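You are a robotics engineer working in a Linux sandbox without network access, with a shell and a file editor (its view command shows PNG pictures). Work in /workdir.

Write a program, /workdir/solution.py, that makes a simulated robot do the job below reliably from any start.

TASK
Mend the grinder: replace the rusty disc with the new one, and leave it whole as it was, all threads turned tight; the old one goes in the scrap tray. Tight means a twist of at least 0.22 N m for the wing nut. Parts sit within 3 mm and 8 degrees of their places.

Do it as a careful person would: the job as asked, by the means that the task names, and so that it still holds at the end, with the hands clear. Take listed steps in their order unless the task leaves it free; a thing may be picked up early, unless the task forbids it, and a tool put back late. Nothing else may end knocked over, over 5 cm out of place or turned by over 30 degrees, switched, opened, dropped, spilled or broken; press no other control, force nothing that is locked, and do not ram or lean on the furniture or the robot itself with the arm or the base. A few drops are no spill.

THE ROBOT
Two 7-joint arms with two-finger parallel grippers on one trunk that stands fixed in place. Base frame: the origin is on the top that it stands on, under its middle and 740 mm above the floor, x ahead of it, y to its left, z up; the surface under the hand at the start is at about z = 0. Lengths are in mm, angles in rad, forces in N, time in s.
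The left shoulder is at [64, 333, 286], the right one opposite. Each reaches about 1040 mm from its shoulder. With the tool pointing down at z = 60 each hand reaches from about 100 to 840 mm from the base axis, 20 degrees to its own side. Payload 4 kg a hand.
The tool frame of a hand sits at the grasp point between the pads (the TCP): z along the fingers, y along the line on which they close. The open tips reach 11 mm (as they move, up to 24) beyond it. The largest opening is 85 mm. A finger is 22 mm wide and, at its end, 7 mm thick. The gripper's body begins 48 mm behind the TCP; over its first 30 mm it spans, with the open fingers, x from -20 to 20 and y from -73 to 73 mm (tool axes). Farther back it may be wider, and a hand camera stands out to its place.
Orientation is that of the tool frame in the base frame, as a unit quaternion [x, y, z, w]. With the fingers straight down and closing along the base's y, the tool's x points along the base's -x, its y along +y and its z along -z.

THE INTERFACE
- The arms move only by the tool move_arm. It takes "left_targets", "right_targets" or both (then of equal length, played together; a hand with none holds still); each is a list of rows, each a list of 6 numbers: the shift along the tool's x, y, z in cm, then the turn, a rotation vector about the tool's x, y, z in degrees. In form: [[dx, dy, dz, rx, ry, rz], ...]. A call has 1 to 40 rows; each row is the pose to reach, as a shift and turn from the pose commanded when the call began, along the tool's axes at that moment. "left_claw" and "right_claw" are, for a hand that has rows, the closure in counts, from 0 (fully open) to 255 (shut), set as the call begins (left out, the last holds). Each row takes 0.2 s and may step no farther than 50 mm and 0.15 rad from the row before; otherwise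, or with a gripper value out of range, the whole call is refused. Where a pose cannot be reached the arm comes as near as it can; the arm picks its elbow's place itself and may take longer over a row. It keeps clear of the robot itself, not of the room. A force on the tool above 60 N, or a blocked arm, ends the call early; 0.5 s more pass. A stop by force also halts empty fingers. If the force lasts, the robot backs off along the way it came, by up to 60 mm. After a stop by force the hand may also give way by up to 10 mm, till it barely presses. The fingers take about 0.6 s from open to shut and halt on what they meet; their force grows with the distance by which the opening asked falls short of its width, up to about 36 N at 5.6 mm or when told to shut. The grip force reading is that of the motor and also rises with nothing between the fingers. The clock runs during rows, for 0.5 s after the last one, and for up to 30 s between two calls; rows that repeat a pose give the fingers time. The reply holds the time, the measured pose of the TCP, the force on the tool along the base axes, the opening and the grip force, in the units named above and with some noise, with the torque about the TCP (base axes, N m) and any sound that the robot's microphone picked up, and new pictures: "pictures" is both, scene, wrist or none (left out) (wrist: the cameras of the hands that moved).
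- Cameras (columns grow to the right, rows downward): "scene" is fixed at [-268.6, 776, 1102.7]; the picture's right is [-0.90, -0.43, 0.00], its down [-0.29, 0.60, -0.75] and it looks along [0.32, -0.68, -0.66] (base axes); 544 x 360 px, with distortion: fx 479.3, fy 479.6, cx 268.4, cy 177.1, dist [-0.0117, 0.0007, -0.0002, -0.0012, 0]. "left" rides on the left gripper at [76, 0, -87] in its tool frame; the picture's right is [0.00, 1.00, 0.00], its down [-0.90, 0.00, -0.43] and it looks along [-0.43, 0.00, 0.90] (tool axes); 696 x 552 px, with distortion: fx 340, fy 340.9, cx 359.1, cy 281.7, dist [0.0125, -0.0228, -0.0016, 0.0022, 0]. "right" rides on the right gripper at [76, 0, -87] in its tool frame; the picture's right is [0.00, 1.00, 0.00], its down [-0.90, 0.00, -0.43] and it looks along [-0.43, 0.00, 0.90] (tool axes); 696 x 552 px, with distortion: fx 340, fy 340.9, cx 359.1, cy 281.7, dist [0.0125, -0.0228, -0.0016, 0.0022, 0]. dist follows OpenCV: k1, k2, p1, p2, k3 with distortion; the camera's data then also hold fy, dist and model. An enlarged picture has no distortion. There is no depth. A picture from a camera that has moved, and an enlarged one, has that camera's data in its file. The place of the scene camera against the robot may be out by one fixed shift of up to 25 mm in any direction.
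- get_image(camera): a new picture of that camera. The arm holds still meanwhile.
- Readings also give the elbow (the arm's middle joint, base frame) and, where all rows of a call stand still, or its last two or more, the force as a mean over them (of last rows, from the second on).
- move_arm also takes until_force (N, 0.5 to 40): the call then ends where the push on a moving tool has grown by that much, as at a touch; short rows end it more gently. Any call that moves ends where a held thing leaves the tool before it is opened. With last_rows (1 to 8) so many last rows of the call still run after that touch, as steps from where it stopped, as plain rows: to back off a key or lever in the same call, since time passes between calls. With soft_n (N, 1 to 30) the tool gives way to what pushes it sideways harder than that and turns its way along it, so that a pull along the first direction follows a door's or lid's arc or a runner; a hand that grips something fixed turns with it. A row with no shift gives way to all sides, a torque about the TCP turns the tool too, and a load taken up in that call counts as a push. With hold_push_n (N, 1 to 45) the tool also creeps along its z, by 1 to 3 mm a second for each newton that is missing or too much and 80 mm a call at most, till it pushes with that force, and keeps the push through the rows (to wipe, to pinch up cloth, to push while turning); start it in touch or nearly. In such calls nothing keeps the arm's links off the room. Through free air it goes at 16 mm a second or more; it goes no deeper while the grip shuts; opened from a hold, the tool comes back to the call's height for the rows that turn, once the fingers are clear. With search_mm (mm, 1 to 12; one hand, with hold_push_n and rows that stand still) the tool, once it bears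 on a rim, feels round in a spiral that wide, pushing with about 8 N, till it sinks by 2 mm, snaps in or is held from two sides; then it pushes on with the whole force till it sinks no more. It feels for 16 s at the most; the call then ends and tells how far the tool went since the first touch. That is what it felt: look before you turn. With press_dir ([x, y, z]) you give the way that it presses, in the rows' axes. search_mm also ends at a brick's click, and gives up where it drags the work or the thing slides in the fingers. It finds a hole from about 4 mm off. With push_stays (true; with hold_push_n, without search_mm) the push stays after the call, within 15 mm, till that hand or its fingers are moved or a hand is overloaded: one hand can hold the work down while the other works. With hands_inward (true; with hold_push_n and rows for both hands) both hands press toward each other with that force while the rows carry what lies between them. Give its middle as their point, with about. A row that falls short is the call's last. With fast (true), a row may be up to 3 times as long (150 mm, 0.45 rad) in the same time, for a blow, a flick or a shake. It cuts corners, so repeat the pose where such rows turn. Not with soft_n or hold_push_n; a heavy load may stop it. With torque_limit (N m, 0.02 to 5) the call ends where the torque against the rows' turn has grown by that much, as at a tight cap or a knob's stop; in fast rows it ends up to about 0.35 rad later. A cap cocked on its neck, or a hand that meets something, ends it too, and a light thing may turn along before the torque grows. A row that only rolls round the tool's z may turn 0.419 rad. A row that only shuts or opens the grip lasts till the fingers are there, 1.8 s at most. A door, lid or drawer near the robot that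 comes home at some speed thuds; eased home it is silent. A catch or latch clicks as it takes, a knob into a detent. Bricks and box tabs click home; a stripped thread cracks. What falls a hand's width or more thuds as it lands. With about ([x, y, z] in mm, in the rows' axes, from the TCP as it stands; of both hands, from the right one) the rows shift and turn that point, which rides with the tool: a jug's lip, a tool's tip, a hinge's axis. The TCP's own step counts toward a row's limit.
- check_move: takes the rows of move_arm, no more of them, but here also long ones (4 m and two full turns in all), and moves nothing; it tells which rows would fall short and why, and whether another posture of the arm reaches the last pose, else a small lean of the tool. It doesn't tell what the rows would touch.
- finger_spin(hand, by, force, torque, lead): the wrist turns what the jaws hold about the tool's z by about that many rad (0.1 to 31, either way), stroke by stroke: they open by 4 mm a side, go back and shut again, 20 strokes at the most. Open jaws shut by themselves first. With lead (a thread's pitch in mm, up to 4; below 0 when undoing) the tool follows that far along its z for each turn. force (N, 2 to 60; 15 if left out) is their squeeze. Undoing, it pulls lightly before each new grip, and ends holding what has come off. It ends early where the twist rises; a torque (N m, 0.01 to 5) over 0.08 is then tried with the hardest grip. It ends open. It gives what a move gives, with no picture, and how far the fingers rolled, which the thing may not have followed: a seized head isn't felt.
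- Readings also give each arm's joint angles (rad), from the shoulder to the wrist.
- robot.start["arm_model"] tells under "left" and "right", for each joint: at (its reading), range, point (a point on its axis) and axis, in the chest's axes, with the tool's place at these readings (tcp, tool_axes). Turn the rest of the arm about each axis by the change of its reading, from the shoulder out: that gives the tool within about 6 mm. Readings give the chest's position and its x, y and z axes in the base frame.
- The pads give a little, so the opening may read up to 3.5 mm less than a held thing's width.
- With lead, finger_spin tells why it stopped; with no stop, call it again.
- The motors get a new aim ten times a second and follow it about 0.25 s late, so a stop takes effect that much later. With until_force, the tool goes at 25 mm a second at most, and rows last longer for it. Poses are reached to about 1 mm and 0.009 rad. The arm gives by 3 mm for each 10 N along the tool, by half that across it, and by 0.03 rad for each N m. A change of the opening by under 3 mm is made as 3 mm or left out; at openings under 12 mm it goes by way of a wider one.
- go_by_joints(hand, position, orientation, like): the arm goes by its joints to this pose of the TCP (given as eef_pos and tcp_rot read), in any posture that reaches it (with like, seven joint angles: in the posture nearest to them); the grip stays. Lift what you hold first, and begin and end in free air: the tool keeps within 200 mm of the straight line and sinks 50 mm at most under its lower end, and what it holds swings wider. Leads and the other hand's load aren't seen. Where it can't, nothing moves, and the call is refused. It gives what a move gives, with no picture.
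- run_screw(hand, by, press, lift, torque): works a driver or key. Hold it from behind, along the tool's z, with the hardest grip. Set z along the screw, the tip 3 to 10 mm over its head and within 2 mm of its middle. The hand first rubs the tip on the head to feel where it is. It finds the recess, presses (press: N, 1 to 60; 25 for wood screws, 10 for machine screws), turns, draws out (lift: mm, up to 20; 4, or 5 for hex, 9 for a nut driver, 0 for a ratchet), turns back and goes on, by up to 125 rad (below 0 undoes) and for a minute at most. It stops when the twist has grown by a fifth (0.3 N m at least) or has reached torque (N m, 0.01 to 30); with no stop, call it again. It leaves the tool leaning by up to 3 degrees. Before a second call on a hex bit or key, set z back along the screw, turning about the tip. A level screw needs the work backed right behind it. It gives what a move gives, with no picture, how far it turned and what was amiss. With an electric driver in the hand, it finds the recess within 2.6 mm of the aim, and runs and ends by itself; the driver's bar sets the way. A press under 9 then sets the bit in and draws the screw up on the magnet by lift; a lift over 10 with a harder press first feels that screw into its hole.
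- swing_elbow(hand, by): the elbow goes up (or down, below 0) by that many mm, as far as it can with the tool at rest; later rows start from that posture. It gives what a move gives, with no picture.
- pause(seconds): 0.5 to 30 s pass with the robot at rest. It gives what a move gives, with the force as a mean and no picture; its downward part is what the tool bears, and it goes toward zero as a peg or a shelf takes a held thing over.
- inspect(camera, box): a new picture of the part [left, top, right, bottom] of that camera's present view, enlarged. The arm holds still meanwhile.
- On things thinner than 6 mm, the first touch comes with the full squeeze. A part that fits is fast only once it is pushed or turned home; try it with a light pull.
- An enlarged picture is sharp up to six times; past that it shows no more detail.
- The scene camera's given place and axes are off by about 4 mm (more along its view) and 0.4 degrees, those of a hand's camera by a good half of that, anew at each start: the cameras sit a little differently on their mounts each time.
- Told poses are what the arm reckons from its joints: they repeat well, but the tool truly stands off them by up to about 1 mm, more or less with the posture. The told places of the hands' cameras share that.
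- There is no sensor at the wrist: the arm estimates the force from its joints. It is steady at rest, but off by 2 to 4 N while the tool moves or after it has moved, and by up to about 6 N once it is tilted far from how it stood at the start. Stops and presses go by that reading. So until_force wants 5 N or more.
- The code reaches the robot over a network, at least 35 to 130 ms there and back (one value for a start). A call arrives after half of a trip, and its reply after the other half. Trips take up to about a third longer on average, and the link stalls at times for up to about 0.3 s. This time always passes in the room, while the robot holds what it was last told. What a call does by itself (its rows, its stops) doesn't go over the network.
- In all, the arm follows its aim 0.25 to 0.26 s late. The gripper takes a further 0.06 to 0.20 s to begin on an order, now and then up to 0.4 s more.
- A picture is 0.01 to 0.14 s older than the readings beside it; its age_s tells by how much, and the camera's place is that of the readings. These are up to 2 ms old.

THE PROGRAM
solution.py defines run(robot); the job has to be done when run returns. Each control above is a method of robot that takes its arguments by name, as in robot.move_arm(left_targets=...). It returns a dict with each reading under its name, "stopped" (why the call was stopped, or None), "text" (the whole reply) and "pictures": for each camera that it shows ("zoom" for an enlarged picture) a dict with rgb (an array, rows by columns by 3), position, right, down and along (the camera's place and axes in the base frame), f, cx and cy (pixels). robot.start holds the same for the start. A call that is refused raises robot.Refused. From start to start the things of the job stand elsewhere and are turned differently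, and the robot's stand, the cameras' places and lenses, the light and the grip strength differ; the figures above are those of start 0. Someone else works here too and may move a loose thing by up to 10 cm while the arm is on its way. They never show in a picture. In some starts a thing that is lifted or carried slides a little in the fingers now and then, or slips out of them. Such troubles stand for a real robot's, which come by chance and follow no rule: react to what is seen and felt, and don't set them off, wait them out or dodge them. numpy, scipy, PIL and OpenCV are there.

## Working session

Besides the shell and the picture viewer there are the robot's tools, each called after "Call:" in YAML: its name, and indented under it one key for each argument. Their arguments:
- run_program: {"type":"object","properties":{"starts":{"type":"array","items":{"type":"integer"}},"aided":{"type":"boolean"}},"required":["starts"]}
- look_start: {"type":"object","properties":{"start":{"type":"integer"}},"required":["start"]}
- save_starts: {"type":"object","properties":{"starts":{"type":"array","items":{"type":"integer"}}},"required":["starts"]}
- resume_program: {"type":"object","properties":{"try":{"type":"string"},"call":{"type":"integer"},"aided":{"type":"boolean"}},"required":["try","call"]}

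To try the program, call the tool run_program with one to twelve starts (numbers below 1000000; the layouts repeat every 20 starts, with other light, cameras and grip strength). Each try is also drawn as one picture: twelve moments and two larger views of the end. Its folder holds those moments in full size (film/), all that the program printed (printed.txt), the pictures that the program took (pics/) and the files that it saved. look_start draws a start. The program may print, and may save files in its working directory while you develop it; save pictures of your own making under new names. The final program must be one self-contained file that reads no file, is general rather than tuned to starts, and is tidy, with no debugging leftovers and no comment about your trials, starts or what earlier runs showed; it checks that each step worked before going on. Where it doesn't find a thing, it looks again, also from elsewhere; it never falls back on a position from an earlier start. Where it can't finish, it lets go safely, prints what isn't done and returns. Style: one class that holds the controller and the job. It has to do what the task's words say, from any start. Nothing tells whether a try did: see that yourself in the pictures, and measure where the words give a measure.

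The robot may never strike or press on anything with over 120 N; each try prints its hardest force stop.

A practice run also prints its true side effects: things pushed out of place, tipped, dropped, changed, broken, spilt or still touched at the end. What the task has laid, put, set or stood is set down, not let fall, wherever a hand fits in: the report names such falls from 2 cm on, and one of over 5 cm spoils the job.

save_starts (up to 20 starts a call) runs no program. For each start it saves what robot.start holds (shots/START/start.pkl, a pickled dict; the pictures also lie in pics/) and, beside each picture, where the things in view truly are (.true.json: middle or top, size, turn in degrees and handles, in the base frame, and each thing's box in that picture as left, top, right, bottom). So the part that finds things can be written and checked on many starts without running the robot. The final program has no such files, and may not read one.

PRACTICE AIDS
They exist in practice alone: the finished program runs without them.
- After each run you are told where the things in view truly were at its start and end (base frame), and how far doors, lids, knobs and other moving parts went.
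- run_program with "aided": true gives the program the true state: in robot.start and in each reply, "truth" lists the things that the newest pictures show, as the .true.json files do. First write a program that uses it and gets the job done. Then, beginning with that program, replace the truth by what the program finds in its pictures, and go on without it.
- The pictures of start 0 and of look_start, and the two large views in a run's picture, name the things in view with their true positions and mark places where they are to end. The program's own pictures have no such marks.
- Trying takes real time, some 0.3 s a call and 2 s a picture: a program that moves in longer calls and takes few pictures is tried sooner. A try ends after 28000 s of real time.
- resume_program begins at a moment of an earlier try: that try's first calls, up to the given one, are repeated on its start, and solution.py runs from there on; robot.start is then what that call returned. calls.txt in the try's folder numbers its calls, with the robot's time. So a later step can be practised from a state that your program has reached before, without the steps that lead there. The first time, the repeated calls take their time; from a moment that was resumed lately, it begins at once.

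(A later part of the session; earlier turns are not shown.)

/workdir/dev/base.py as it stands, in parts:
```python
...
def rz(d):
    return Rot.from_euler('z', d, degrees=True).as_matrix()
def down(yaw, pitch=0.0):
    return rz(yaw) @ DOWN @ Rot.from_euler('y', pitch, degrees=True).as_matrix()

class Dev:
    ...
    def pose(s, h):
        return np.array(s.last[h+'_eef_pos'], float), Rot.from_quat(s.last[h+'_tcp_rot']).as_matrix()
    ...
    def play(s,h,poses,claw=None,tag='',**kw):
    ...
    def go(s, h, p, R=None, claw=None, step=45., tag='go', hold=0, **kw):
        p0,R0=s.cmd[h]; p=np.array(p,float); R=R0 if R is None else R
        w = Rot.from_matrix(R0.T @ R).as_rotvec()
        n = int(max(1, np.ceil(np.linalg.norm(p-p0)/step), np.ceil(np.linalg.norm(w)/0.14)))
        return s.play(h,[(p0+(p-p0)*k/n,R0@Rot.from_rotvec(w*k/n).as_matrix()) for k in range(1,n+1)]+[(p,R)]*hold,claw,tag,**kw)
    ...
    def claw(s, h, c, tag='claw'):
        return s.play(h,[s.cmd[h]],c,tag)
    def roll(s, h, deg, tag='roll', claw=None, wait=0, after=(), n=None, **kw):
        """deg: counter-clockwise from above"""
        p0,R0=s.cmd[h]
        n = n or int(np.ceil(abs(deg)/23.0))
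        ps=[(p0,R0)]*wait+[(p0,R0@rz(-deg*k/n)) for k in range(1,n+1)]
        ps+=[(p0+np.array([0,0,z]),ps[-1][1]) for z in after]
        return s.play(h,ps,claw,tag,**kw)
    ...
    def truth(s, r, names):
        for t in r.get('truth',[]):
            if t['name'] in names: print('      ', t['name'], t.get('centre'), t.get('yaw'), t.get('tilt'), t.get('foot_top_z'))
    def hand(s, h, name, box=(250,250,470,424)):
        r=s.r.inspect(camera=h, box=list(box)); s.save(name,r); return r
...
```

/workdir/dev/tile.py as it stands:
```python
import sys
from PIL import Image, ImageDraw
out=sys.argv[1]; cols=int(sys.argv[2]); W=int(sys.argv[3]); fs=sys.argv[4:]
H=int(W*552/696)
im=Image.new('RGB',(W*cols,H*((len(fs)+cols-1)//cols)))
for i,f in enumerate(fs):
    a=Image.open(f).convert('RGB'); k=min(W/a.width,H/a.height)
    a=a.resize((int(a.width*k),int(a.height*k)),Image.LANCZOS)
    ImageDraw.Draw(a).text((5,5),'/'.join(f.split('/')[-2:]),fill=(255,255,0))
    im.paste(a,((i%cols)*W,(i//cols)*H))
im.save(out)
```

Call:
run_program:
  starts: [1,5]
  aided: true

```text
start 1: the program ran to its end; ended at 333 s after 131 calls; force stops 0; side effects: none; picture: runs/004_start1/film.png
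truly, at the start (base frame, mm): new disc middle [299.0, -436.0, 14.0], turned -5.0 degrees; pressure bridge middle [260.0, -200.0, 153.0], turned -90.0 degrees; wing nut middle [260.0, -128.0, 152.0], turned -90.0 degrees; wing nut middle [260.0, -272.0, 152.0], turned -90.0 degrees; rusty disc middle [260.0, -200.0, 114.0], turned -90.0 degrees; scrap tray top [181.0, 36.0, 4.0], turned -57.0 degrees; scrubbing brush middle [610.0, 103.0, 42.0], turned -84.0 degrees; leaflet middle [527.0, -554.0, 133.0], turned -93.0 degrees
truly, at the end (base frame, mm): new disc middle [299.0, -436.0, 14.0], turned -5.0 degrees; pressure bridge middle [520.0, -201.0, 23.0], turned -90.0 degrees; wing nut middle [450.0, -131.0, 11.0], turned -175.0 degrees; wing nut middle [450.0, -199.0, 11.0], turned -2.0 degrees; rusty disc middle [180.0, 36.0, 18.0], turned -90.0 degrees; scrap tray top [181.0, 36.0, 4.0], turned -57.0 degrees; scrubbing brush middle [610.0, 103.0, 42.0], turned -84.0 degrees; leaflet middle [527.0, -554.0, 133.0], turned -93.0 degrees; noodle bowl middle [570.0, 370.0, 43.0], turned -90.0 degrees
z=0.05 o=52.4 stop=None 
       rusty disc [260.0, -200.0, 114.0] -90.0 0 [100.0, 128.0]
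[claw] t=306.9 p=[259.7, -200.6, 141.4] e=[-0.3, -0.6, 0.4] yaw=-90.0 F=[0.0, -0.3, 0.2] Tz=-0.02 o=29.7 stop=None 
[go] t=309.6 p=[259.7, -201.3, 171.1] e=[-0.3, -1.3, 0.1] yaw=-90.0 F=[-0.5, 0.1, -4.7] Tz=-0.06 o=29.7 stop=None 
       rusty disc [259.0, -201.0, 144.0] -90.0 0 [130.0, 158.0]
[go] t=310.8 p=[259.6, -201.2, 221.2] e=[-0.4, -1.2, 0.2] yaw=-90.0 F=[-0.4, -0.2, -5.1] Tz=0.15 o=29.7 stop=None 
[go] t=313.4 p=[180.0, 33.9, 230.8] e=[-1.0, -2.1, 0.8] yaw=-90.0 F=[-0.7, -0.2, -5.3] Tz=0.07 o=29.7 stop=None 
[go] t=314.9 p=[180.5, 34.8, 60.7] e=[-0.5, -1.2, 0.7] yaw=-90.0 F=[0.6, -0.4, -5.3] Tz=0.13 o=29.7 stop=None 
[go] t=316.9 p=[180.0, 34.6, 45.2] e=[-1.0, -1.4, 10.2] yaw=-90.0 F=[0.8, -1.5, -3.4] Tz=0.13 o=29.7 stop=stopped in row 7 (right hand): the force on the tool changed by as much as was asked; the commanded pose now lies on the row's line, as far along as the tool got ["stopped in row 7 (right hand): the force on the tool changed by as much as was asked; the commanded pose now lies on the row's line, as far along as the tool got"]
[claw] t=318.7 p=[180.0, 34.7, 45.1] e=[0.0, 0.1, -0.1] yaw=-89.8 F=[0.6, -1.6, -0.3] Tz=0.1 o=52.4 stop=None 
       rusty disc [180.0, 36.0, 18.0] -90.0 0 [4.0, 32.0]
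[go] t=320.5 p=[180.9, 35.0, 259.7] e=[-0.1, -1.0, -0.3] yaw=-90.0 F=[-0.2, -1.3, -0.6] Tz=-0.07 o=85.1 stop=None 
[go] t=323.7 p=[301.0, -200.0, 259.3] e=[1.0, 0.0, -0.7] yaw=-179.8 F=[-1.0, 0.7, -1.0] Tz=0.26 o=85.1 stop=None 
[go] t=324.7 p=[243.2, -200.1, 225.9] e=[0.3, -0.1, -0.6] yaw=-179.8 F=[-0.7, -0.2, 0.7] Tz=0.12 o=85.1 stop=None 
[go] t=327.2 p=[315.9, -199.0, 196.2] e=[0.4, 1.0, 0.1] yaw=-179.9 F=[2.0, -0.9, -1.1] Tz=0.06 o=85.1 stop=None 
[go] t=329.2 p=[260.5, -200.0, 260.3] e=[0.5, 0.0, 0.3] yaw=179.9 F=[-1.2, 0.6, -1.1] Tz=-0.23 o=85.1 stop=None 
[go] t=331.2 p=[512.3, -198.3, 143.9] e=[0.8, 1.7, -0.7] yaw=179.9 F=[-0.6, -0.9, -1.2] Tz=0.05 o=85.1 stop=None 
[go] t=332.9 p=[553.2, -197.6, 138.1] e=[-21.7, 2.4, 6.0] yaw=-179.8 F=[-0.8, -0.8, -0.4] Tz=0.05 o=85.1 stop=stopped in row 4 (right hand): the arm was blocked (forearm on something outside); the commanded pose is now the measured one ['the right forearm leant on something, up to 101 N', 'hardest press of base, trunk or arm so far: 32 N', 'stops so far: 1', 'stopped in row 4 (right hand): the arm was blocked (forearm on something outside); the commanded pose is now the measured one']

start 5: the program ran to its end; ended at 70 s after 55 calls; force stops 0; side effects: none; picture: runs/004_start5/film.png
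truly, at the start (base frame, mm): new disc middle [351.0, -439.0, 14.0], turned -156.0 degrees; pressure bridge middle [360.0, -250.0, 153.0], turned -90.0 degrees; wing nut middle [360.0, -178.0, 152.0], turned -90.0 degrees; wing nut middle [360.0, -322.0, 152.0], turned -90.0 degrees; rusty disc middle [360.0, -250.0, 114.0], turned -90.0 degrees; scrap tray top [218.0, -100.0, 4.0], turned -117.0 degrees; scrap tray middle [218.0, -100.0, 20.0], turned -117.0 degrees; scrubbing brush middle [710.0, 53.0, 42.0], turned -84.0 degrees
truly, at the end (base frame, mm): new disc middle [351.0, -439.0, 14.0], turned -156.0 degrees; pressure bridge middle [360.0, -250.0, 153.0], turned -90.0 degrees; wing nut middle [360.0, -178.0, 152.0], turned -173.0 degrees; wing nut middle [360.0, -322.0, 152.0], turned -90.0 degrees; rusty disc middle [360.0, -250.0, 114.0], turned -90.0 degrees; scrap tray top [218.0, -100.0, 4.0], turned -117.0 degrees; scrap tray middle [218.0, -100.0, 20.0], turned -117.0 degrees; scrubbing brush middle [710.0, 53.0, 42.0], turned -84.0 degrees
 p=[360.2, -177.9, 166.5] e=[0.2, 0.1, -0.5] yaw=-143.2 F=[1.6, -2.1, 0.1] Tz=0.59 o=16.4 stop=None 
[roll] t=48.3 p=[360.3, -177.9, 166.5] e=[0.3, 0.1, -0.5] yaw=-147.0 F=[2.1, -2.5, 1.7] Tz=0.61 o=16.4 stop=None 
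[roll] t=49.5 p=[360.3, -177.9, 166.5] e=[0.3, 0.1, -0.5] yaw=-150.8 F=[3.9, -2.6, 0.4] Tz=0.71 o=16.9 stop=None 
[roll] t=50.6 p=[360.3, -177.9, 166.5] e=[0.3, 0.1, -0.5] yaw=-154.7 F=[1.5, -3.7, 0.7] Tz=0.61 o=16.9 stop=None 
[roll] t=51.8 p=[360.3, -178.0, 166.4] e=[0.3, 0.0, -0.6] yaw=-158.4 F=[4.2, -3.4, 0.9] Tz=0.85 o=17.2 stop=None 
[roll] t=52.9 p=[360.3, -177.9, 166.4] e=[0.3, 0.1, -0.6] yaw=-162.5 F=[2.1, -2.8, -0.3] Tz=0.96 o=17.2 stop=None 
[roll] t=54.1 p=[360.3, -177.9, 166.4] e=[0.3, 0.1, -0.6] yaw=-166.2 F=[2.8, -2.8, 0.0] Tz=1.03 o=17.7 stop=None 
[roll] t=55.2 p=[360.3, -177.9, 166.4] e=[0.3, 0.1, -0.6] yaw=-170.1 F=[1.5, -4.2, 0.6] Tz=1.15 o=17.7 stop=None 
[roll] t=56.4 p=[360.3, -177.9, 166.4] e=[0.3, 0.1, -0.6] yaw=-173.9 F=[1.5, -3.8, 0.4] Tz=1.1 o=17.9 stop=None 
[roll] t=57.5 p=[360.3, -177.9, 166.4] e=[0.3, 0.1, -0.6] yaw=-177.8 F=[2.2, -2.9, -0.5] Tz=1.31 o=18.5 stop=None 
[roll] t=58.7 p=[360.2, -177.9, 166.4] e=[0.2, 0.1, -0.6] yaw=178.2 F=[2.2, -2.8, 0.1] Tz=1.29 o=18.7 stop=None 
[roll] t=59.8 p=[360.2, -178.0, 166.4] e=[0.2, 0.0, -0.6] yaw=174.4 F=[0.3, -2.7, -0.7] Tz=1.4 o=19.5 stop=None 
[roll] t=61.0 p=[360.2, -177.9, 166.4] e=[0.2, 0.1, -0.6] yaw=170.5 F=[0.5, -3.4, -0.6] Tz=1.4 o=20.3 stop=None 
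[roll] t=62.1 p=[360.3, -177.9, 166.4] e=[0.3, 0.1, -0.6] yaw=166.6 F=[3.2, -2.0, -1.6] Tz=1.54 o=21.3 stop=None 
[roll] t=63.3 p=[360.1, -178.0, 166.4] e=[0.1, 0.0, -0.6] yaw=162.4 F=[1.4, -3.5, 0.2] Tz=1.55 o=22.1 stop=None 
[roll] t=64.5 p=[360.1, -178.0, 166.4] e=[0.1, 0.0, -0.6] yaw=158.8 F=[1.9, -2.3, 0.5] Tz=1.65 o=22.4 stop=None 
[roll] t=65.6 p=[360.3, -177.9, 166.4] e=[0.3, 0.1, -0.6] yaw=154.8 F=[-0.3, -3.8, 2.0] Tz=1.63 o=23.1 stop=None 
[roll] t=66.8 p=[360.2, -177.9, 166.4] e=[0.2, 0.1, -0.6] yaw=150.9 F=[-0.8, -3.5, 0.8] Tz=1.7 o=23.9 stop=None 
[roll] t=67.9 p=[360.4, -177.9, 166.4] e=[0.4, 0.1, -0.6] yaw=147.2 F=[-0.3, -5.5, 2.7] Tz=1.76 o=24.4 stop=None 
[roll] t=69.1 p=[360.1, -177.9, 166.3] e=[0.1, 0.1, -0.7] yaw=143.3 F=[0.8, -3.8, 1.0] Tz=1.88 o=25.2 stop=None 
       wing nut [360.0, -178.0, 152.0] -172.0 0 [141.0, 163.0]
       wing nut [360.0, -322.0, 152.0] -90.0 0 [141.0, 163.0]
[claw] t=70.3 p=[360.1, -177.7, 167.2] e=[0.1, 0.3, 0.2] yaw=140.1 F=[-0.3, -1.0, 0.3] Tz=-0.04 o=54.9 stop=None
```

```bash
cd /workdir; ls runs; cut -c1-260 runs/004*1/printed.txt | grep -v "^\[go\].*None $" ; cut -c1-250 runs/00?_start5/printed.txt | awk '{print $1,$9,$13,$14,$15,$16,$17,$18,$19,$20,$21}'
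```

```text
002_start1
003_start1
004_start1
004_start5
[undo0] t=14.1 p=[260.1, -127.2, 168.3] e=[0.1, 0.8, -1.8] yaw=-89.4 F=[-2.8, 5.7, -7.3] Tz=0.19 o=16.7 stop=None 
[undo1] t=23.0 p=[260.1, -127.4, 168.5] e=[0.1, 0.6, -2.2] yaw=-89.6 F=[-2.0, 2.5, -7.6] Tz=0.16 o=16.7 stop=None 
[undo2] t=32.1 p=[259.9, -127.4, 169.4] e=[-0.1, 0.6, -1.9] yaw=-89.5 F=[-3.3, 2.4, -6.7] Tz=0.1 o=16.7 stop=None 
[undo3] t=41.3 p=[260.3, -126.9, 169.5] e=[0.3, 1.1, -2.5] yaw=-89.6 F=[-3.9, 6.3, -12.2] Tz=-0.04 o=16.7 stop=None 
[undo4] t=50.6 p=[260.0, -127.3, 170.3] e=[0.0, 0.7, -2.3] yaw=-89.5 F=[-5.2, 5.8, -8.9] Tz=0.02 o=16.7 stop=None 
[undo5] t=59.6 p=[260.2, -127.7, 170.8] e=[0.2, 0.3, -2.4] yaw=-89.5 F=[-1.9, 4.4, -10.5] Tz=-0.05 o=16.7 stop=None 
[undo6] t=68.7 p=[260.1, -127.5, 171.9] e=[0.1, 0.5, -1.9] yaw=-89.6 F=[-2.4, 3.7, -8.0] Tz=0.09 o=16.7 stop=None 
[undo7] t=77.9 p=[260.1, -127.6, 172.5] e=[0.1, 0.4, -2.0] yaw=-89.8 F=[-3.7, 2.2, -9.1] Tz=0.1 o=16.7 stop=None 
[undo8] t=87.0 p=[260.1, -127.9, 172.6] e=[0.1, 0.1, -2.5] yaw=-89.8 F=[-2.7, 2.6, -6.7] Tz=-0.13 o=16.7 stop=None 
[undo9] t=96.0 p=[260.1, -127.7, 173.3] e=[0.1, 0.3, -2.4] yaw=-89.5 F=[-4.6, 2.1, -9.5] Tz=0.06 o=16.7 stop=None 
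[undo10] t=105.3 p=[260.2, -127.2, 173.8] e=[0.2, 0.8, -2.5] yaw=-89.4 F=[-4.6, 5.6, -12.6] Tz=0.0 o=16.7 stop=None 
[undo11] t=114.6 p=[261.0, -128.3, 177.2] e=[1.0, -0.3, 0.2] yaw=-90.0 F=[-1.1, 1.0, -0.6] Tz=0.06 o=16.7 stop=None 
       wing nut [261.0, -129.0, 162.0] -85.0 0 [151.0, 172.0]
       wing nut [260.0, -272.0, 152.0] -90.0 0 [141.0, 163.0]
       wing nut [260.0, -129.0, 176.0] -85.0 0 [165.0, 187.0]
       wing nut [260.0, -272.0, 152.0] -90.0 0 [141.0, 163.0]
[go] t=125.2 p=[450.8, -130.8, 26.5] e=[0.8, -0.8, 6.5] yaw=-180.0 F=[-0.9, 0.0, 1.5] Tz=0.26 o=16.7 stop=stopped in row 5 (right hand): the force on the tool changed by as much as was asked; the commanded pose now lies on the row's line, as far along as the t
[claw] t=126.4 p=[450.9, -130.8, 26.4] e=[0.1, 0.0, -0.1] yaw=-180.0 F=[-0.4, 0.0, 1.3] Tz=0.26 o=54.8 stop=None 
       wing nut [450.0, -131.0, 11.0] -175.0 0 [0.0, 22.0]
       wing nut [260.0, -272.0, 152.0] -90.0 0 [141.0, 163.0]
[undo0] t=137.7 p=[260.2, -272.1, 167.6] e=[0.2, -0.1, -2.5] yaw=-89.7 F=[1.7, -2.7, -5.3] Tz=0.13 o=16.7 stop=None 
[undo1] t=146.2 p=[260.2, -272.2, 168.3] e=[0.2, -0.2, -2.4] yaw=-89.8 F=[-0.2, -1.4, -7.1] Tz=0.05 o=16.7 stop=None 
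[undo2] t=154.7 p=[260.2, -272.1, 168.5] e=[0.2, -0.1, -2.8] yaw=-90.1 F=[1.6, 2.5, -10.3] Tz=0.16 o=16.7 stop=None 
[undo3] t=163.4 p=[260.0, -272.1, 169.4] e=[0.0, -0.1, -2.6] yaw=-89.9 F=[0.1, 0.4, -7.3] Tz=0.01 o=16.7 stop=None 
[undo4] t=171.8 p=[260.0, -272.0, 169.9] e=[0.0, 0.0, -2.7] yaw=-89.8 F=[1.0, 2.1, -10.4] Tz=0.02 o=16.7 stop=None 
[undo5] t=180.0 p=[260.0, -271.8, 170.3] e=[0.0, 0.2, -2.9] yaw=-90.2 F=[-0.8, 2.5, -10.1] Tz=0.02 o=16.7 stop=None 
[undo6] t=188.5 p=[260.1, -272.1, 171.2] e=[0.1, -0.1, -2.7] yaw=-90.2 F=[-0.4, 0.7, -7.6] Tz=0.12 o=16.7 stop=None 
[undo7] t=198.1 p=[260.2, -272.3, 171.6] e=[0.2, -0.3, -2.9] yaw=-89.7 F=[6.6, -0.7, -15.9] Tz=-0.02 o=16.7 stop=None 
[undo8] t=208.8 p=[260.0, -272.0, 172.2] e=[0.0, 0.0, -2.9] yaw=-90.0 F=[1.2, 1.1, -7.9] Tz=-0.14 o=16.7 stop=None 
[undo9] t=219.7 p=[260.2, -271.7, 173.1] e=[0.2, 0.3, -2.6] yaw=-89.8 F=[1.7, 0.5, -8.5] Tz=0.02 o=16.7 stop=None 
[undo10] t=230.1 p=[260.1, -271.9, 173.3] e=[0.1, 0.1, -3.0] yaw=-90.1 F=[0.8, 1.1, -10.5] Tz=0.14 o=16.7 stop=None 
[undo11] t=240.8 p=[260.1, -272.2, 174.2] e=[0.1, -0.2, -2.8] yaw=-90.0 F=[0.2, 1.5, -7.5] Tz=0.0 o=16.7 stop=None 
[undo12] t=251.5 p=[260.0, -271.6, 177.6] e=[0.0, 0.4, 0.0] yaw=-90.2 F=[-0.3, -0.9, -0.6] Tz=-0.07 o=16.7 stop=None 
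       wing nut [450.0, -131.0, 11.0] -175.0 0 [0.0, 22.0]
       wing nut [260.0, -271.0, 163.0] 87.0 0 [152.0, 174.0]
       wing nut [450.0, -131.0, 11.0] -175.0 0 [0.0, 22.0]
       wing nut [260.0, -271.0, 177.0] 87.0 0 [167.0, 188.0]
[go] t=261.2 p=[449.5, -199.1, 25.3] e=[-0.5, 0.9, 5.3] yaw=-179.8 F=[-0.3, -0.3, -0.3] Tz=0.11 o=16.7 stop=stopped in row 5 (right hand): the force on the tool changed by as much as was asked; the commanded pose now lies on the row's line, as far along as the
[claw] t=262.5 p=[449.4, -199.1, 25.2] e=[-0.1, 0.0, -0.1] yaw=-179.8 F=[-0.2, -0.2, -0.8] Tz=0.12 o=54.8 stop=None 
       wing nut [450.0, -131.0, 11.0] -175.0 0 [0.0, 22.0]
       wing nut [450.0, -199.0, 11.0] -2.0 0 [0.0, 22.0]
[claw] t=265.7 p=[450.1, -201.2, 259.9] e=[0.1, -1.2, -0.1] yaw=-179.8 F=[0.7, -1.0, -0.8] Tz=0.02 o=85.1 stop=None 
       pressure bridge [260.0, -200.0, 153.0] -90.0 0 [130.0, 176.0]
[claw] t=277.8 p=[260.1, -200.0, 185.3] e=[0.1, 0.0, 0.3] yaw=-90.4 F=[1.9, 0.3, -0.7] Tz=0.1 o=7.7 stop=None 
       pressure bridge [260.0, -201.0, 184.0] -90.0 0 [161.0, 207.0]
[go] t=287.3 p=[520.2, -200.7, 55.4] e=[0.2, -0.7, 15.4] yaw=-90.4 F=[-1.4, -0.7, -1.4] Tz=0.15 o=7.7 stop=stopped in row 7 (right hand): the force on the tool changed by as much as was asked; the commanded pose now lies on the row's line, as far along as the 
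       pressure bridge [520.0, -201.0, 23.0] -90.0 0 [0.0, 46.0]
[claw] t=288.6 p=[519.9, -201.0, 55.8] e=[-0.3, -0.3, 0.4] yaw=-90.3 F=[-0.8, -0.2, 0.4] Tz=0.01 o=51.7 stop=None 
       pressure bridge [520.0, -201.0, 23.0] -90.0 0 [0.0, 46.0]
       rusty disc [260.0, -200.0, 114.0] -90.0 0 [100.0, 128.0]
[claw] t=306.9 p=[259.7, -200.6, 141.4] e=[-0.3, -0.6, 0.4] yaw=-90.0 F=[0.0, -0.3, 0.2] Tz=-0.02 o=29.7 stop=None 
       rusty disc [259.0, -201.0, 144.0] -90.0 0 [130.0, 158.0]
[go] t=316.9 p=[180.0, 34.6, 45.2] e=[-1.0, -1.4, 10.2] yaw=-90.0 F=[0.8, -1.5, -3.4] Tz=0.13 o=29.7 stop=stopped in row 7 (right hand): the force on the tool changed by as much as was asked; the commanded pose now lies on the row's line, as far along as the t
[claw] t=318.7 p=[180.0, 34.7, 45.1] e=[0.0, 0.1, -0.1] yaw=-89.8 F=[0.6, -1.6, -0.3] Tz=0.1 o=52.4 stop=None 
       rusty disc [180.0, 36.0, 18.0] -90.0 0 [4.0, 32.0]
[go] t=332.9 p=[553.2, -197.6, 138.1] e=[-21.7, 2.4, 6.0] yaw=-179.8 F=[-0.8, -0.8, -0.4] Tz=0.05 o=85.1 stop=stopped in row 4 (right hand): the arm was blocked (forearm on something outside); the commanded pose is now the measured one ['the right forearm lean
[go] yaw=-0.0 Tz=0.05 o=85.3 stop=None      
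[go] yaw=90.1 Tz=0.14 o=85.3 stop=None      
[go] yaw=-179.5 Tz=0.15 o=55.1 stop=None      
[go] yaw=-90.0 Tz=0.05 o=55.1 stop=None      
[go] yaw=-90.2 Tz=0.16 o=55.1 stop=None      
[claw] yaw=-90.2 Tz=0.22 o=16.9 stop=None      
[roll] yaw=-65.1 Tz=0.16 o=16.9 stop=None      
[roll] yaw=-79.9 Tz=0.29 o=16.9 stop=None      
[roll] yaw=-81.9 Tz=0.24 o=16.9 stop=None      
[roll] yaw=-84.1 Tz=0.24 o=16.9 stop=None      
[roll] yaw=-85.9 Tz=0.25 o=16.9 stop=None      
[roll] yaw=-88.1 Tz=0.29 o=16.9 stop=None      
[roll] yaw=-89.8 Tz=0.3 o=16.9 stop=None      
[roll] yaw=-91.9 Tz=0.27 o=16.9 stop=None      
[roll] yaw=-93.8 Tz=0.26 o=16.9 stop=None      
[roll] yaw=-95.9 Tz=0.18 o=16.9 stop=None      
[roll] yaw=-97.9 Tz=0.14 o=16.9 stop=None      
[roll] yaw=-99.7 Tz=0.06 o=16.9 stop=None      
[roll] yaw=-102.1 Tz=0.08 o=16.4 stop=None      
[roll] yaw=-104.2 Tz=0.01 o=16.4 stop=None      
[roll] yaw=-105.8 Tz=0.01 o=16.4 stop=None      
[roll] yaw=-108.1 Tz=0.02 o=16.1 stop=None      
[roll] yaw=-110.0 Tz=0.1 o=16.1 stop=None      
[roll] yaw=-111.8 Tz=0.16 o=15.6 stop=None      
[roll] yaw=-113.8 Tz=0.16 o=15.6 stop=None      
[roll] yaw=-115.8 Tz=0.3 o=15.6 stop=None      
[roll] yaw=-117.6 Tz=0.27 o=15.6 stop=None      
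[roll] yaw=-119.7 Tz=0.36 o=16.1 stop=None      
[roll] yaw=-123.8 Tz=0.14 o=16.1 stop=None      
[roll] yaw=-127.4 Tz=0.35 o=16.1 stop=None      
[roll] yaw=-131.5 Tz=0.55 o=16.1 stop=None      
[roll] yaw=-135.5 Tz=0.28 o=16.1 stop=None      
[roll] yaw=-139.3 Tz=0.65 o=16.4 stop=None      
[roll] yaw=-143.2 Tz=0.59 o=16.4 stop=None      
[roll] yaw=-147.0 Tz=0.61 o=16.4 stop=None      
[roll] yaw=-150.8 Tz=0.71 o=16.9 stop=None      
[roll] yaw=-154.7 Tz=0.61 o=16.9 stop=None      
[roll] yaw=-158.4 Tz=0.85 o=17.2 stop=None      
[roll] yaw=-162.5 Tz=0.96 o=17.2 stop=None      
[roll] yaw=-166.2 Tz=1.03 o=17.7 stop=None      
[roll] yaw=-170.1 Tz=1.15 o=17.7 stop=None      
[roll] yaw=-173.9 Tz=1.1 o=17.9 stop=None      
[roll] yaw=-177.8 Tz=1.31 o=18.5 stop=None      
[roll] yaw=178.2 Tz=1.29 o=18.7 stop=None      
[roll] yaw=174.4 Tz=1.4 o=19.5 stop=None      
[roll] yaw=170.5 Tz=1.4 o=20.3 stop=None      
[roll] yaw=166.6 Tz=1.54 o=21.3 stop=None      
[roll] yaw=162.4 Tz=1.55 o=22.1 stop=None      
[roll] yaw=158.8 Tz=1.65 o=22.4 stop=None      
[roll] yaw=154.8 Tz=1.63 o=23.1 stop=None      
[roll] yaw=150.9 Tz=1.7 o=23.9 stop=None      
[roll] yaw=147.2 Tz=1.76 o=24.4 stop=None      
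[roll] yaw=143.3 Tz=1.88 o=25.2 stop=None      
wing 163.0]         
wing 163.0]         
[claw] yaw=140.1 Tz=-0.04 o=54.9 stop=None      
```

```bash
cd /workdir; grep -c -i crack runs/004_start5/printed.txt; grep -i "sound\|heard\|crack\|click\|thud" runs/004*/printed.txt | cut -c1-200; cd runs/004_start1; python3 ../../dev/tile.py ../../dev/t.png 4 480 off0_zoom.png up0_zoom.png set0_zoom.png nonuts_zoom.png stud_a_zoom.png stud_b_zoom.png br0_zoom.png br1_right.png s_br_zoom.png br2_right.png nobridge_zoom.png hub_a_zoom.png;  python3 ../../dev/tile.py ../../dev/t2.png 4 480 nobridge2_zoom.png rd0_zoom.png rd1_right.png rd2_right.png bare_zoom.png shaft_a_zoom.png bare2_zoom.png shaft_b_zoom.png stud_c_zoom.png tbridge_zoom.png tbridge2_zoom.png tnut_zoom.png
```

```text
0
```

View /workdir/dev/t.png

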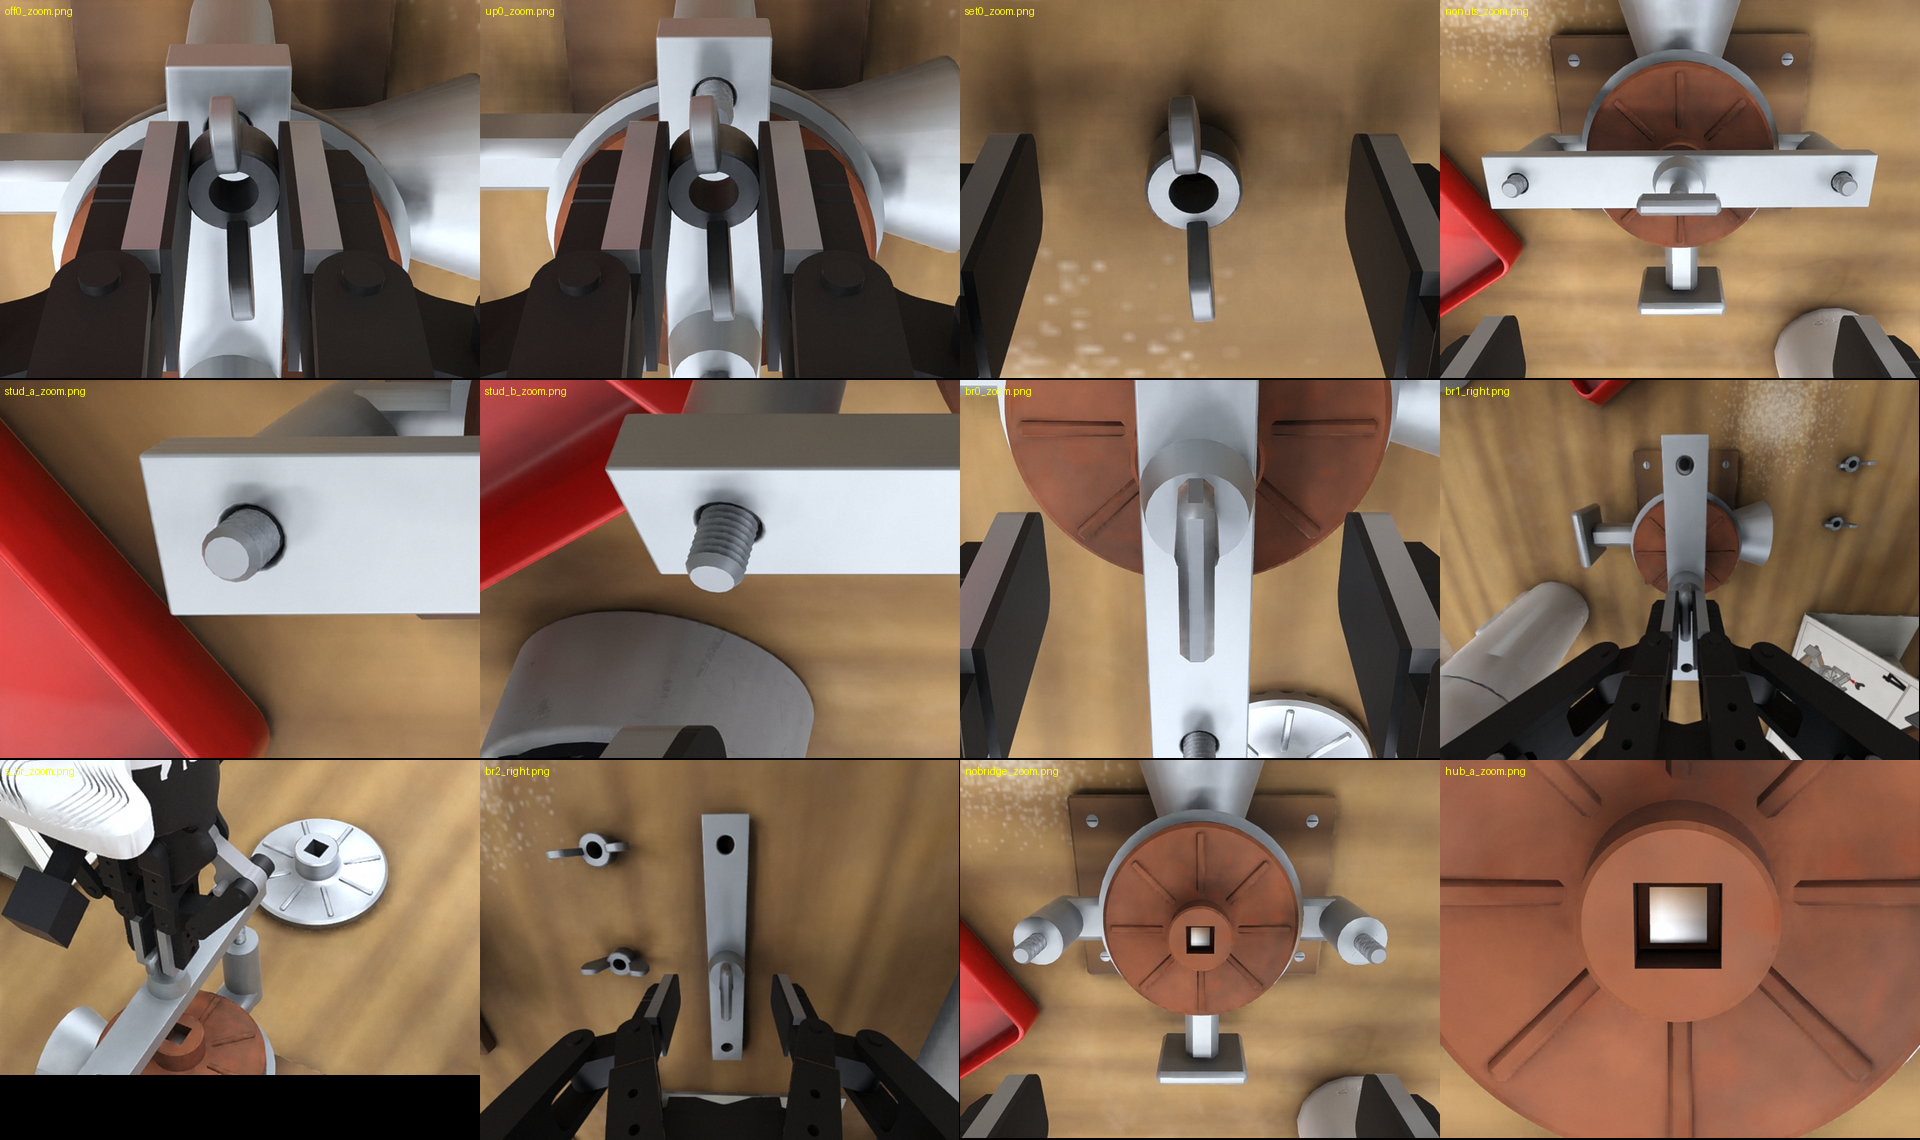

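View /workdir/dev/t2.png

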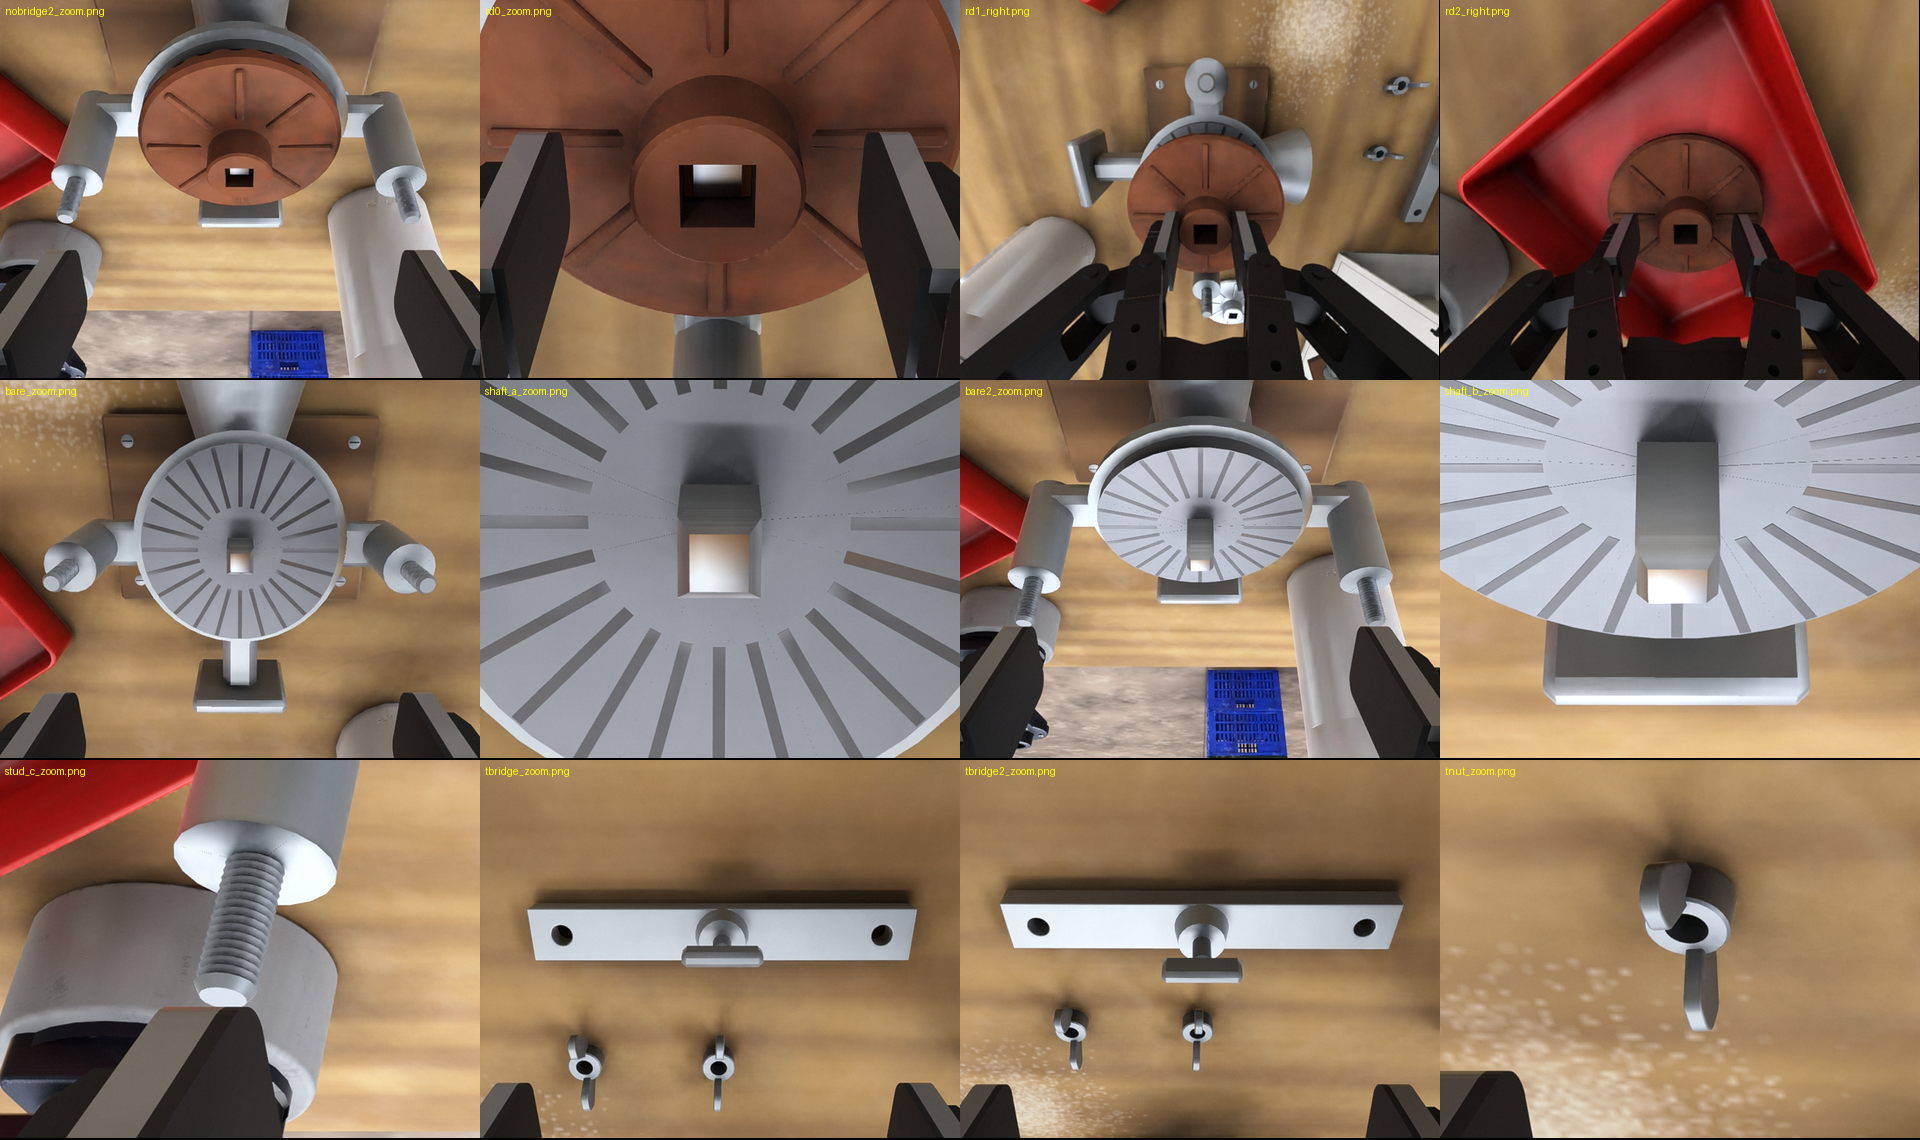

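```bash
cd /workdir
python3 -c "
import pickle,numpy as np,cv2
from scipy.spatial.transform import Rotation as Rot
np.set_printoptions(precision=2,suppress=True,linewidth=200)
ims=[]
for s in range(20):
    d=pickle.load(open(f'shots/{s}/start.pkl','rb'))
    out=[]
    for h in ['left','right']:
        p=d['pictures'][h];R=Rot.from_quat(d[h+'_tcp_rot']).as_matrix()
        C=np.c_[p['right'],p['down'],p['along']]
        C0=np.array([[0,1,0],[-0.9026,0,-0.4305],[-0.4305,0,0.9026]]).T
        out+=[R.T@(p['position']-d[h+'_eef_pos']), np.degrees(Rot.from_matrix(C0.T@R.T@C).as_rotvec())]
        if s<8: ims.append(cv2.resize(p['rgb'][310:430,150:270,::-1],None,fx=2,fy=2))
    print(s,*out,p['f'],p['fy'],p['cx'],p['cy'],p['dist'], d['left_opening'])
cv2.imwrite('dev/t.png',np.vstack([np.hstack(ims[0::2]),np.hstack(ims[1::2])]))
"
```

```text
0 [ 75.83  -1.12 -86.05] [ 0.08 -0.03  0.05] [ 76.18  -0.62 -87.45] [ 0.09 -0.03 -0.03] 340.0 340.9 359.1 281.7 [ 0.01 -0.02 -0.    0.    0.  ] 85.2
1 [ 76.    -0.62 -86.  ] [ 0.02  0.06 -0.09] [ 76.   -0.4 -87.7] [ 0.02  0.07 -0.03] 340.0 340.9 359.1 281.7 [ 0.01 -0.02 -0.    0.    0.  ] 85.1
2 [ 76.3   -0.78 -86.1 ] [ 0.06 -0.09  0.03] [ 76.2  -0.7 -87.5] [-0.02 -0.04  0.07] 340.0 340.9 359.1 281.7 [ 0.01 -0.02 -0.    0.    0.  ] 85.1
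3 [ 76.1   -0.95 -86.4 ] [ 0.06 -0.    0.04] [ 76.   -0.4 -87.7] [ 0.05 -0.04  0.04] 340.0 340.9 359.1 281.7 [ 0.01 -0.02 -0.    0.    0.  ] 85.2
4 [ 76.1   -0.95 -85.7 ] [0.02 0.11 0.05] [ 76.33  -0.6  -87.45] [0.07 0.14 0.1 ] 340.0 340.9 359.1 281.7 [ 0.01 -0.02 -0.    0.    0.  ] 85.2
5 [ 76.   -0.6 -86.2] [-0.07  0.    0.04] [ 76.22  -0.4  -87.75] [-0.06  0.01  0.03] 340.0 340.9 359.1 281.7 [ 0.01 -0.02 -0.    0.    0.  ] 85.3
6 [ 76.   -0.9 -85.9] [ 0.06 -0.07  0.  ] [ 75.9  -0.4 -87.8] [ 0.08 -0.04  0.02] 340.0 340.9 359.1 281.7 [ 0.01 -0.02 -0.    0.    0.  ] 85.0
7 [ 75.9   -0.87 -85.9 ] [0.03 0.05 0.01] [ 76.   -0.5 -87.9] [ 0.07 -0.05 -0.01] 340.0 340.9 359.1 281.7 [ 0.01 -0.02 -0.    0.    0.  ] 85.0
8 [ 75.8  -1.1 -86.3] [ 0.11 -0.06  0.02] [ 76.6  -0.3 -87.7] [ 0.06 -0.07  0.04] 340.0 340.9 359.1 281.7 [ 0.01 -0.02 -0.    0.    0.  ] 85.3
9 [ 75.93  -0.8  -86.25] [ 0.08 -0.02  0.04] [ 76.   -0.6 -87.7] [ 0.03  0.03 -0.02] 340.0 340.9 359.1 281.7 [ 0.01 -0.02 -0.    0.    0.  ] 85.2
10 [ 75.9   -0.95 -86.  ] [-0.03 -0.05 -0.02] [ 76.3   -0.22 -87.5 ] [-0.07 -0.09  0.07] 340.0 340.9 359.1 281.7 [ 0.01 -0.02 -0.    0.    0.  ] 85.1
11 [ 76.2  -1.1 -86.1] [-0.02 -0.05  0.06] [ 76.2  -0.3 -87.7] [-0.11 -0.11  0.06] 340.0 340.9 359.1 281.7 [ 0.01 -0.02 -0.    0.    0.  ] 85.1
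12 [ 75.73  -0.85 -86.25] [0.02 0.01 0.03] [ 76.1  -0.6 -87.6] [-0.01  0.01  0.04] 340.0 340.9 359.1 281.7 [ 0.01 -0.02 -0.    0.    0.  ] 85.3
13 [ 76.3   -0.65 -86.4 ] [ 0.09 -0.06  0.05] [ 76.53  -0.25 -87.65] [ 0.08 -0.04  0.05] 340.0 340.9 359.1 281.7 [ 0.01 -0.02 -0.    0.    0.  ] 85.1
14 [ 76.4  -1.2 -85.5] [ 0.06 -0.02 -0.01] [ 76.   -0.6 -87.8] [ 0.09 -0.03 -0.05] 340.0 340.9 359.1 281.7 [ 0.01 -0.02 -0.    0.    0.  ] 85.3
15 [ 76.2  -1.  -86.1] [-0.03  0.02  0.02] [ 76.2  -0.6 -87.5] [-0.01  0.03 -0.01] 340.0 340.9 359.1 281.7 [ 0.01 -0.02 -0.    0.    0.  ] 85.2
16 [ 76.1  -1.  -86.3] [0.06 0.06 0.01] [ 76.3  -0.6 -87.5] [ 0.01  0.06 -0.  ] 340.0 340.9 359.1 281.7 [ 0.01 -0.02 -0.    0.    0.  ] 85.2
17 [ 75.94  -0.9  -85.89] [-0.07 -0.05  0.02] [ 76.12  -0.45 -87.75] [ 0.06 -0.09 -0.04] 340.0 340.9 359.1 281.7 [ 0.01 -0.02 -0.    0.    0.  ] 85.1
18 [ 75.83  -0.9  -86.05] [ 0.13  0.01 -0.04] [ 76.03  -0.9  -87.45] [ 0.11 -0.01 -0.06] 340.0 340.9 359.1 281.7 [ 0.01 -0.02 -0.    0.    0.  ] 85.2
19 [ 76.17  -0.73 -86.25] [-0.03 -0.04 -0.07] [ 76.    -0.35 -87.6 ] [-0.05 -0.03 -0.06] 340.0 340.9 359.1 281.7 [ 0.01 -0.02 -0.    0.    0.  ] 85.2
```

View /workdir/dev/t.png

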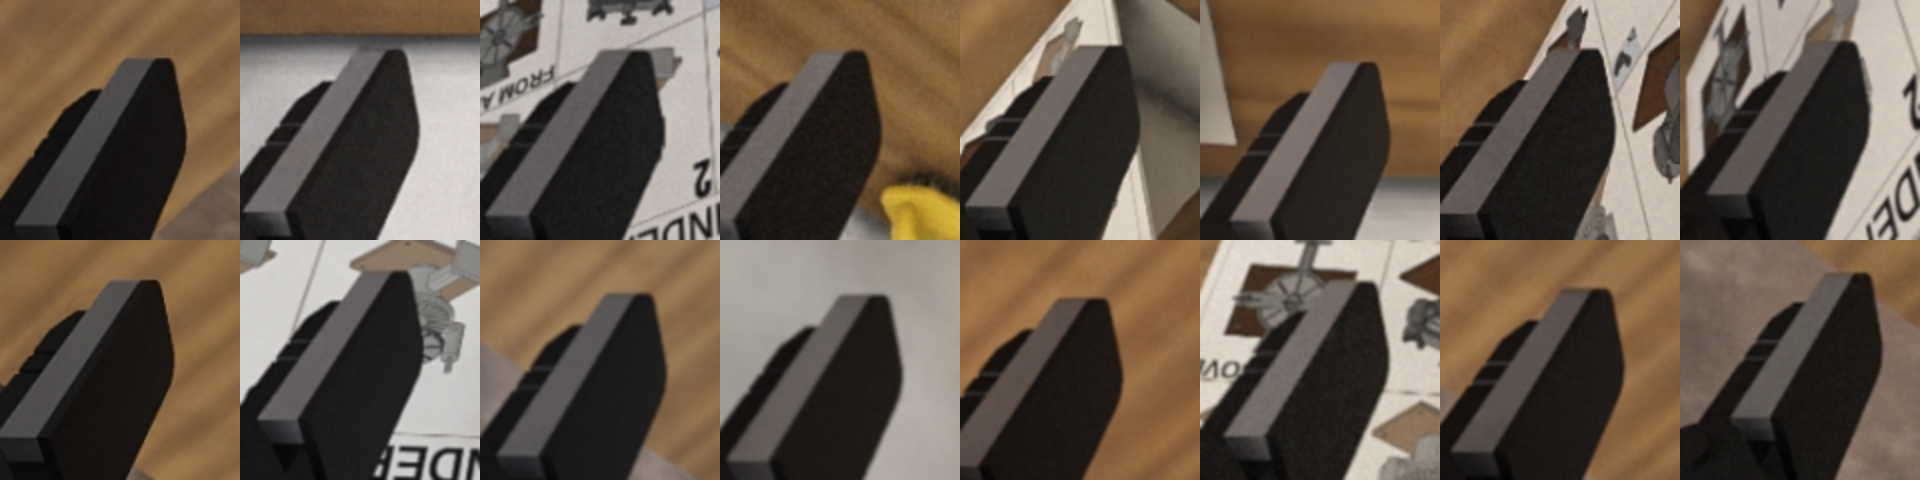

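```bash
cd /workdir; sed -n '27,34p' runs/004_start1/calls.txt; cat dev/base.py > solution.py; cat >> solution.py <<'EOF'

def run(robot):
    d = Dev(robot)
    h='right'
    d.go(h,[260,-128,190],down(270))
    d.roll(h,-50)
    r=d.go(h,[260,-128,170],until_force=6,step=3,hold=0)
    r=d.hand(h,'a'); d.truth(r,['wing nut'])
    p,R=d.cmd[h]; d.cmd[h]=(np.array([260,-128,p[2]]),down(220))
    r=d.roll(h,-130,tag='first',n=12)
    r=d.hand(h,'a'); d.truth(r,['wing nut'])
    z=d.pose(h)[0][2]
    d.go(h,[260,-128,z+3],tag='pull',hold=2)
    d.go(h,[260,-128,z],hold=1)
    for i in range(14):
        p,R=d.cmd[h]; p=np.array([260,-128,z]); R=down(90)
        d.quiet=True
        d.play(h,[(p,R)]*4+[(p,R@rz(-180*k/8)) for k in range(1,9)],claw=90,tag='back')
        d.quiet=False
        z-=0.625
        p=np.array([260,-128,z]); R=down(270)
        r=d.play(h,[(p,R)]*4+[(p,R@rz(180*k/8)) for k in range(1,9)],claw=255,tag=f'do{i}',torque_limit=0.5)
        if r['stopped']:
            print(robot.pause(seconds=1)[h+'_torque'])
            r=d.hand(h,'b'); d.truth(r,['wing nut'])
            for k in range(4):
                d.roll(h,-8,after=[0,0])
            d.claw(h,90)
            r=d.hand(h,'b'); d.truth(r,['wing nut'])
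            break
EOF
```

```text
27 114.6 s move_arm
28 114.8 s inspect
29 116.8 s move_arm
30 117.0 s inspect
31 118.0 s move_arm
32 121.1 s move_arm
33 123.4 s move_arm
34 125.2 s move_arm
```

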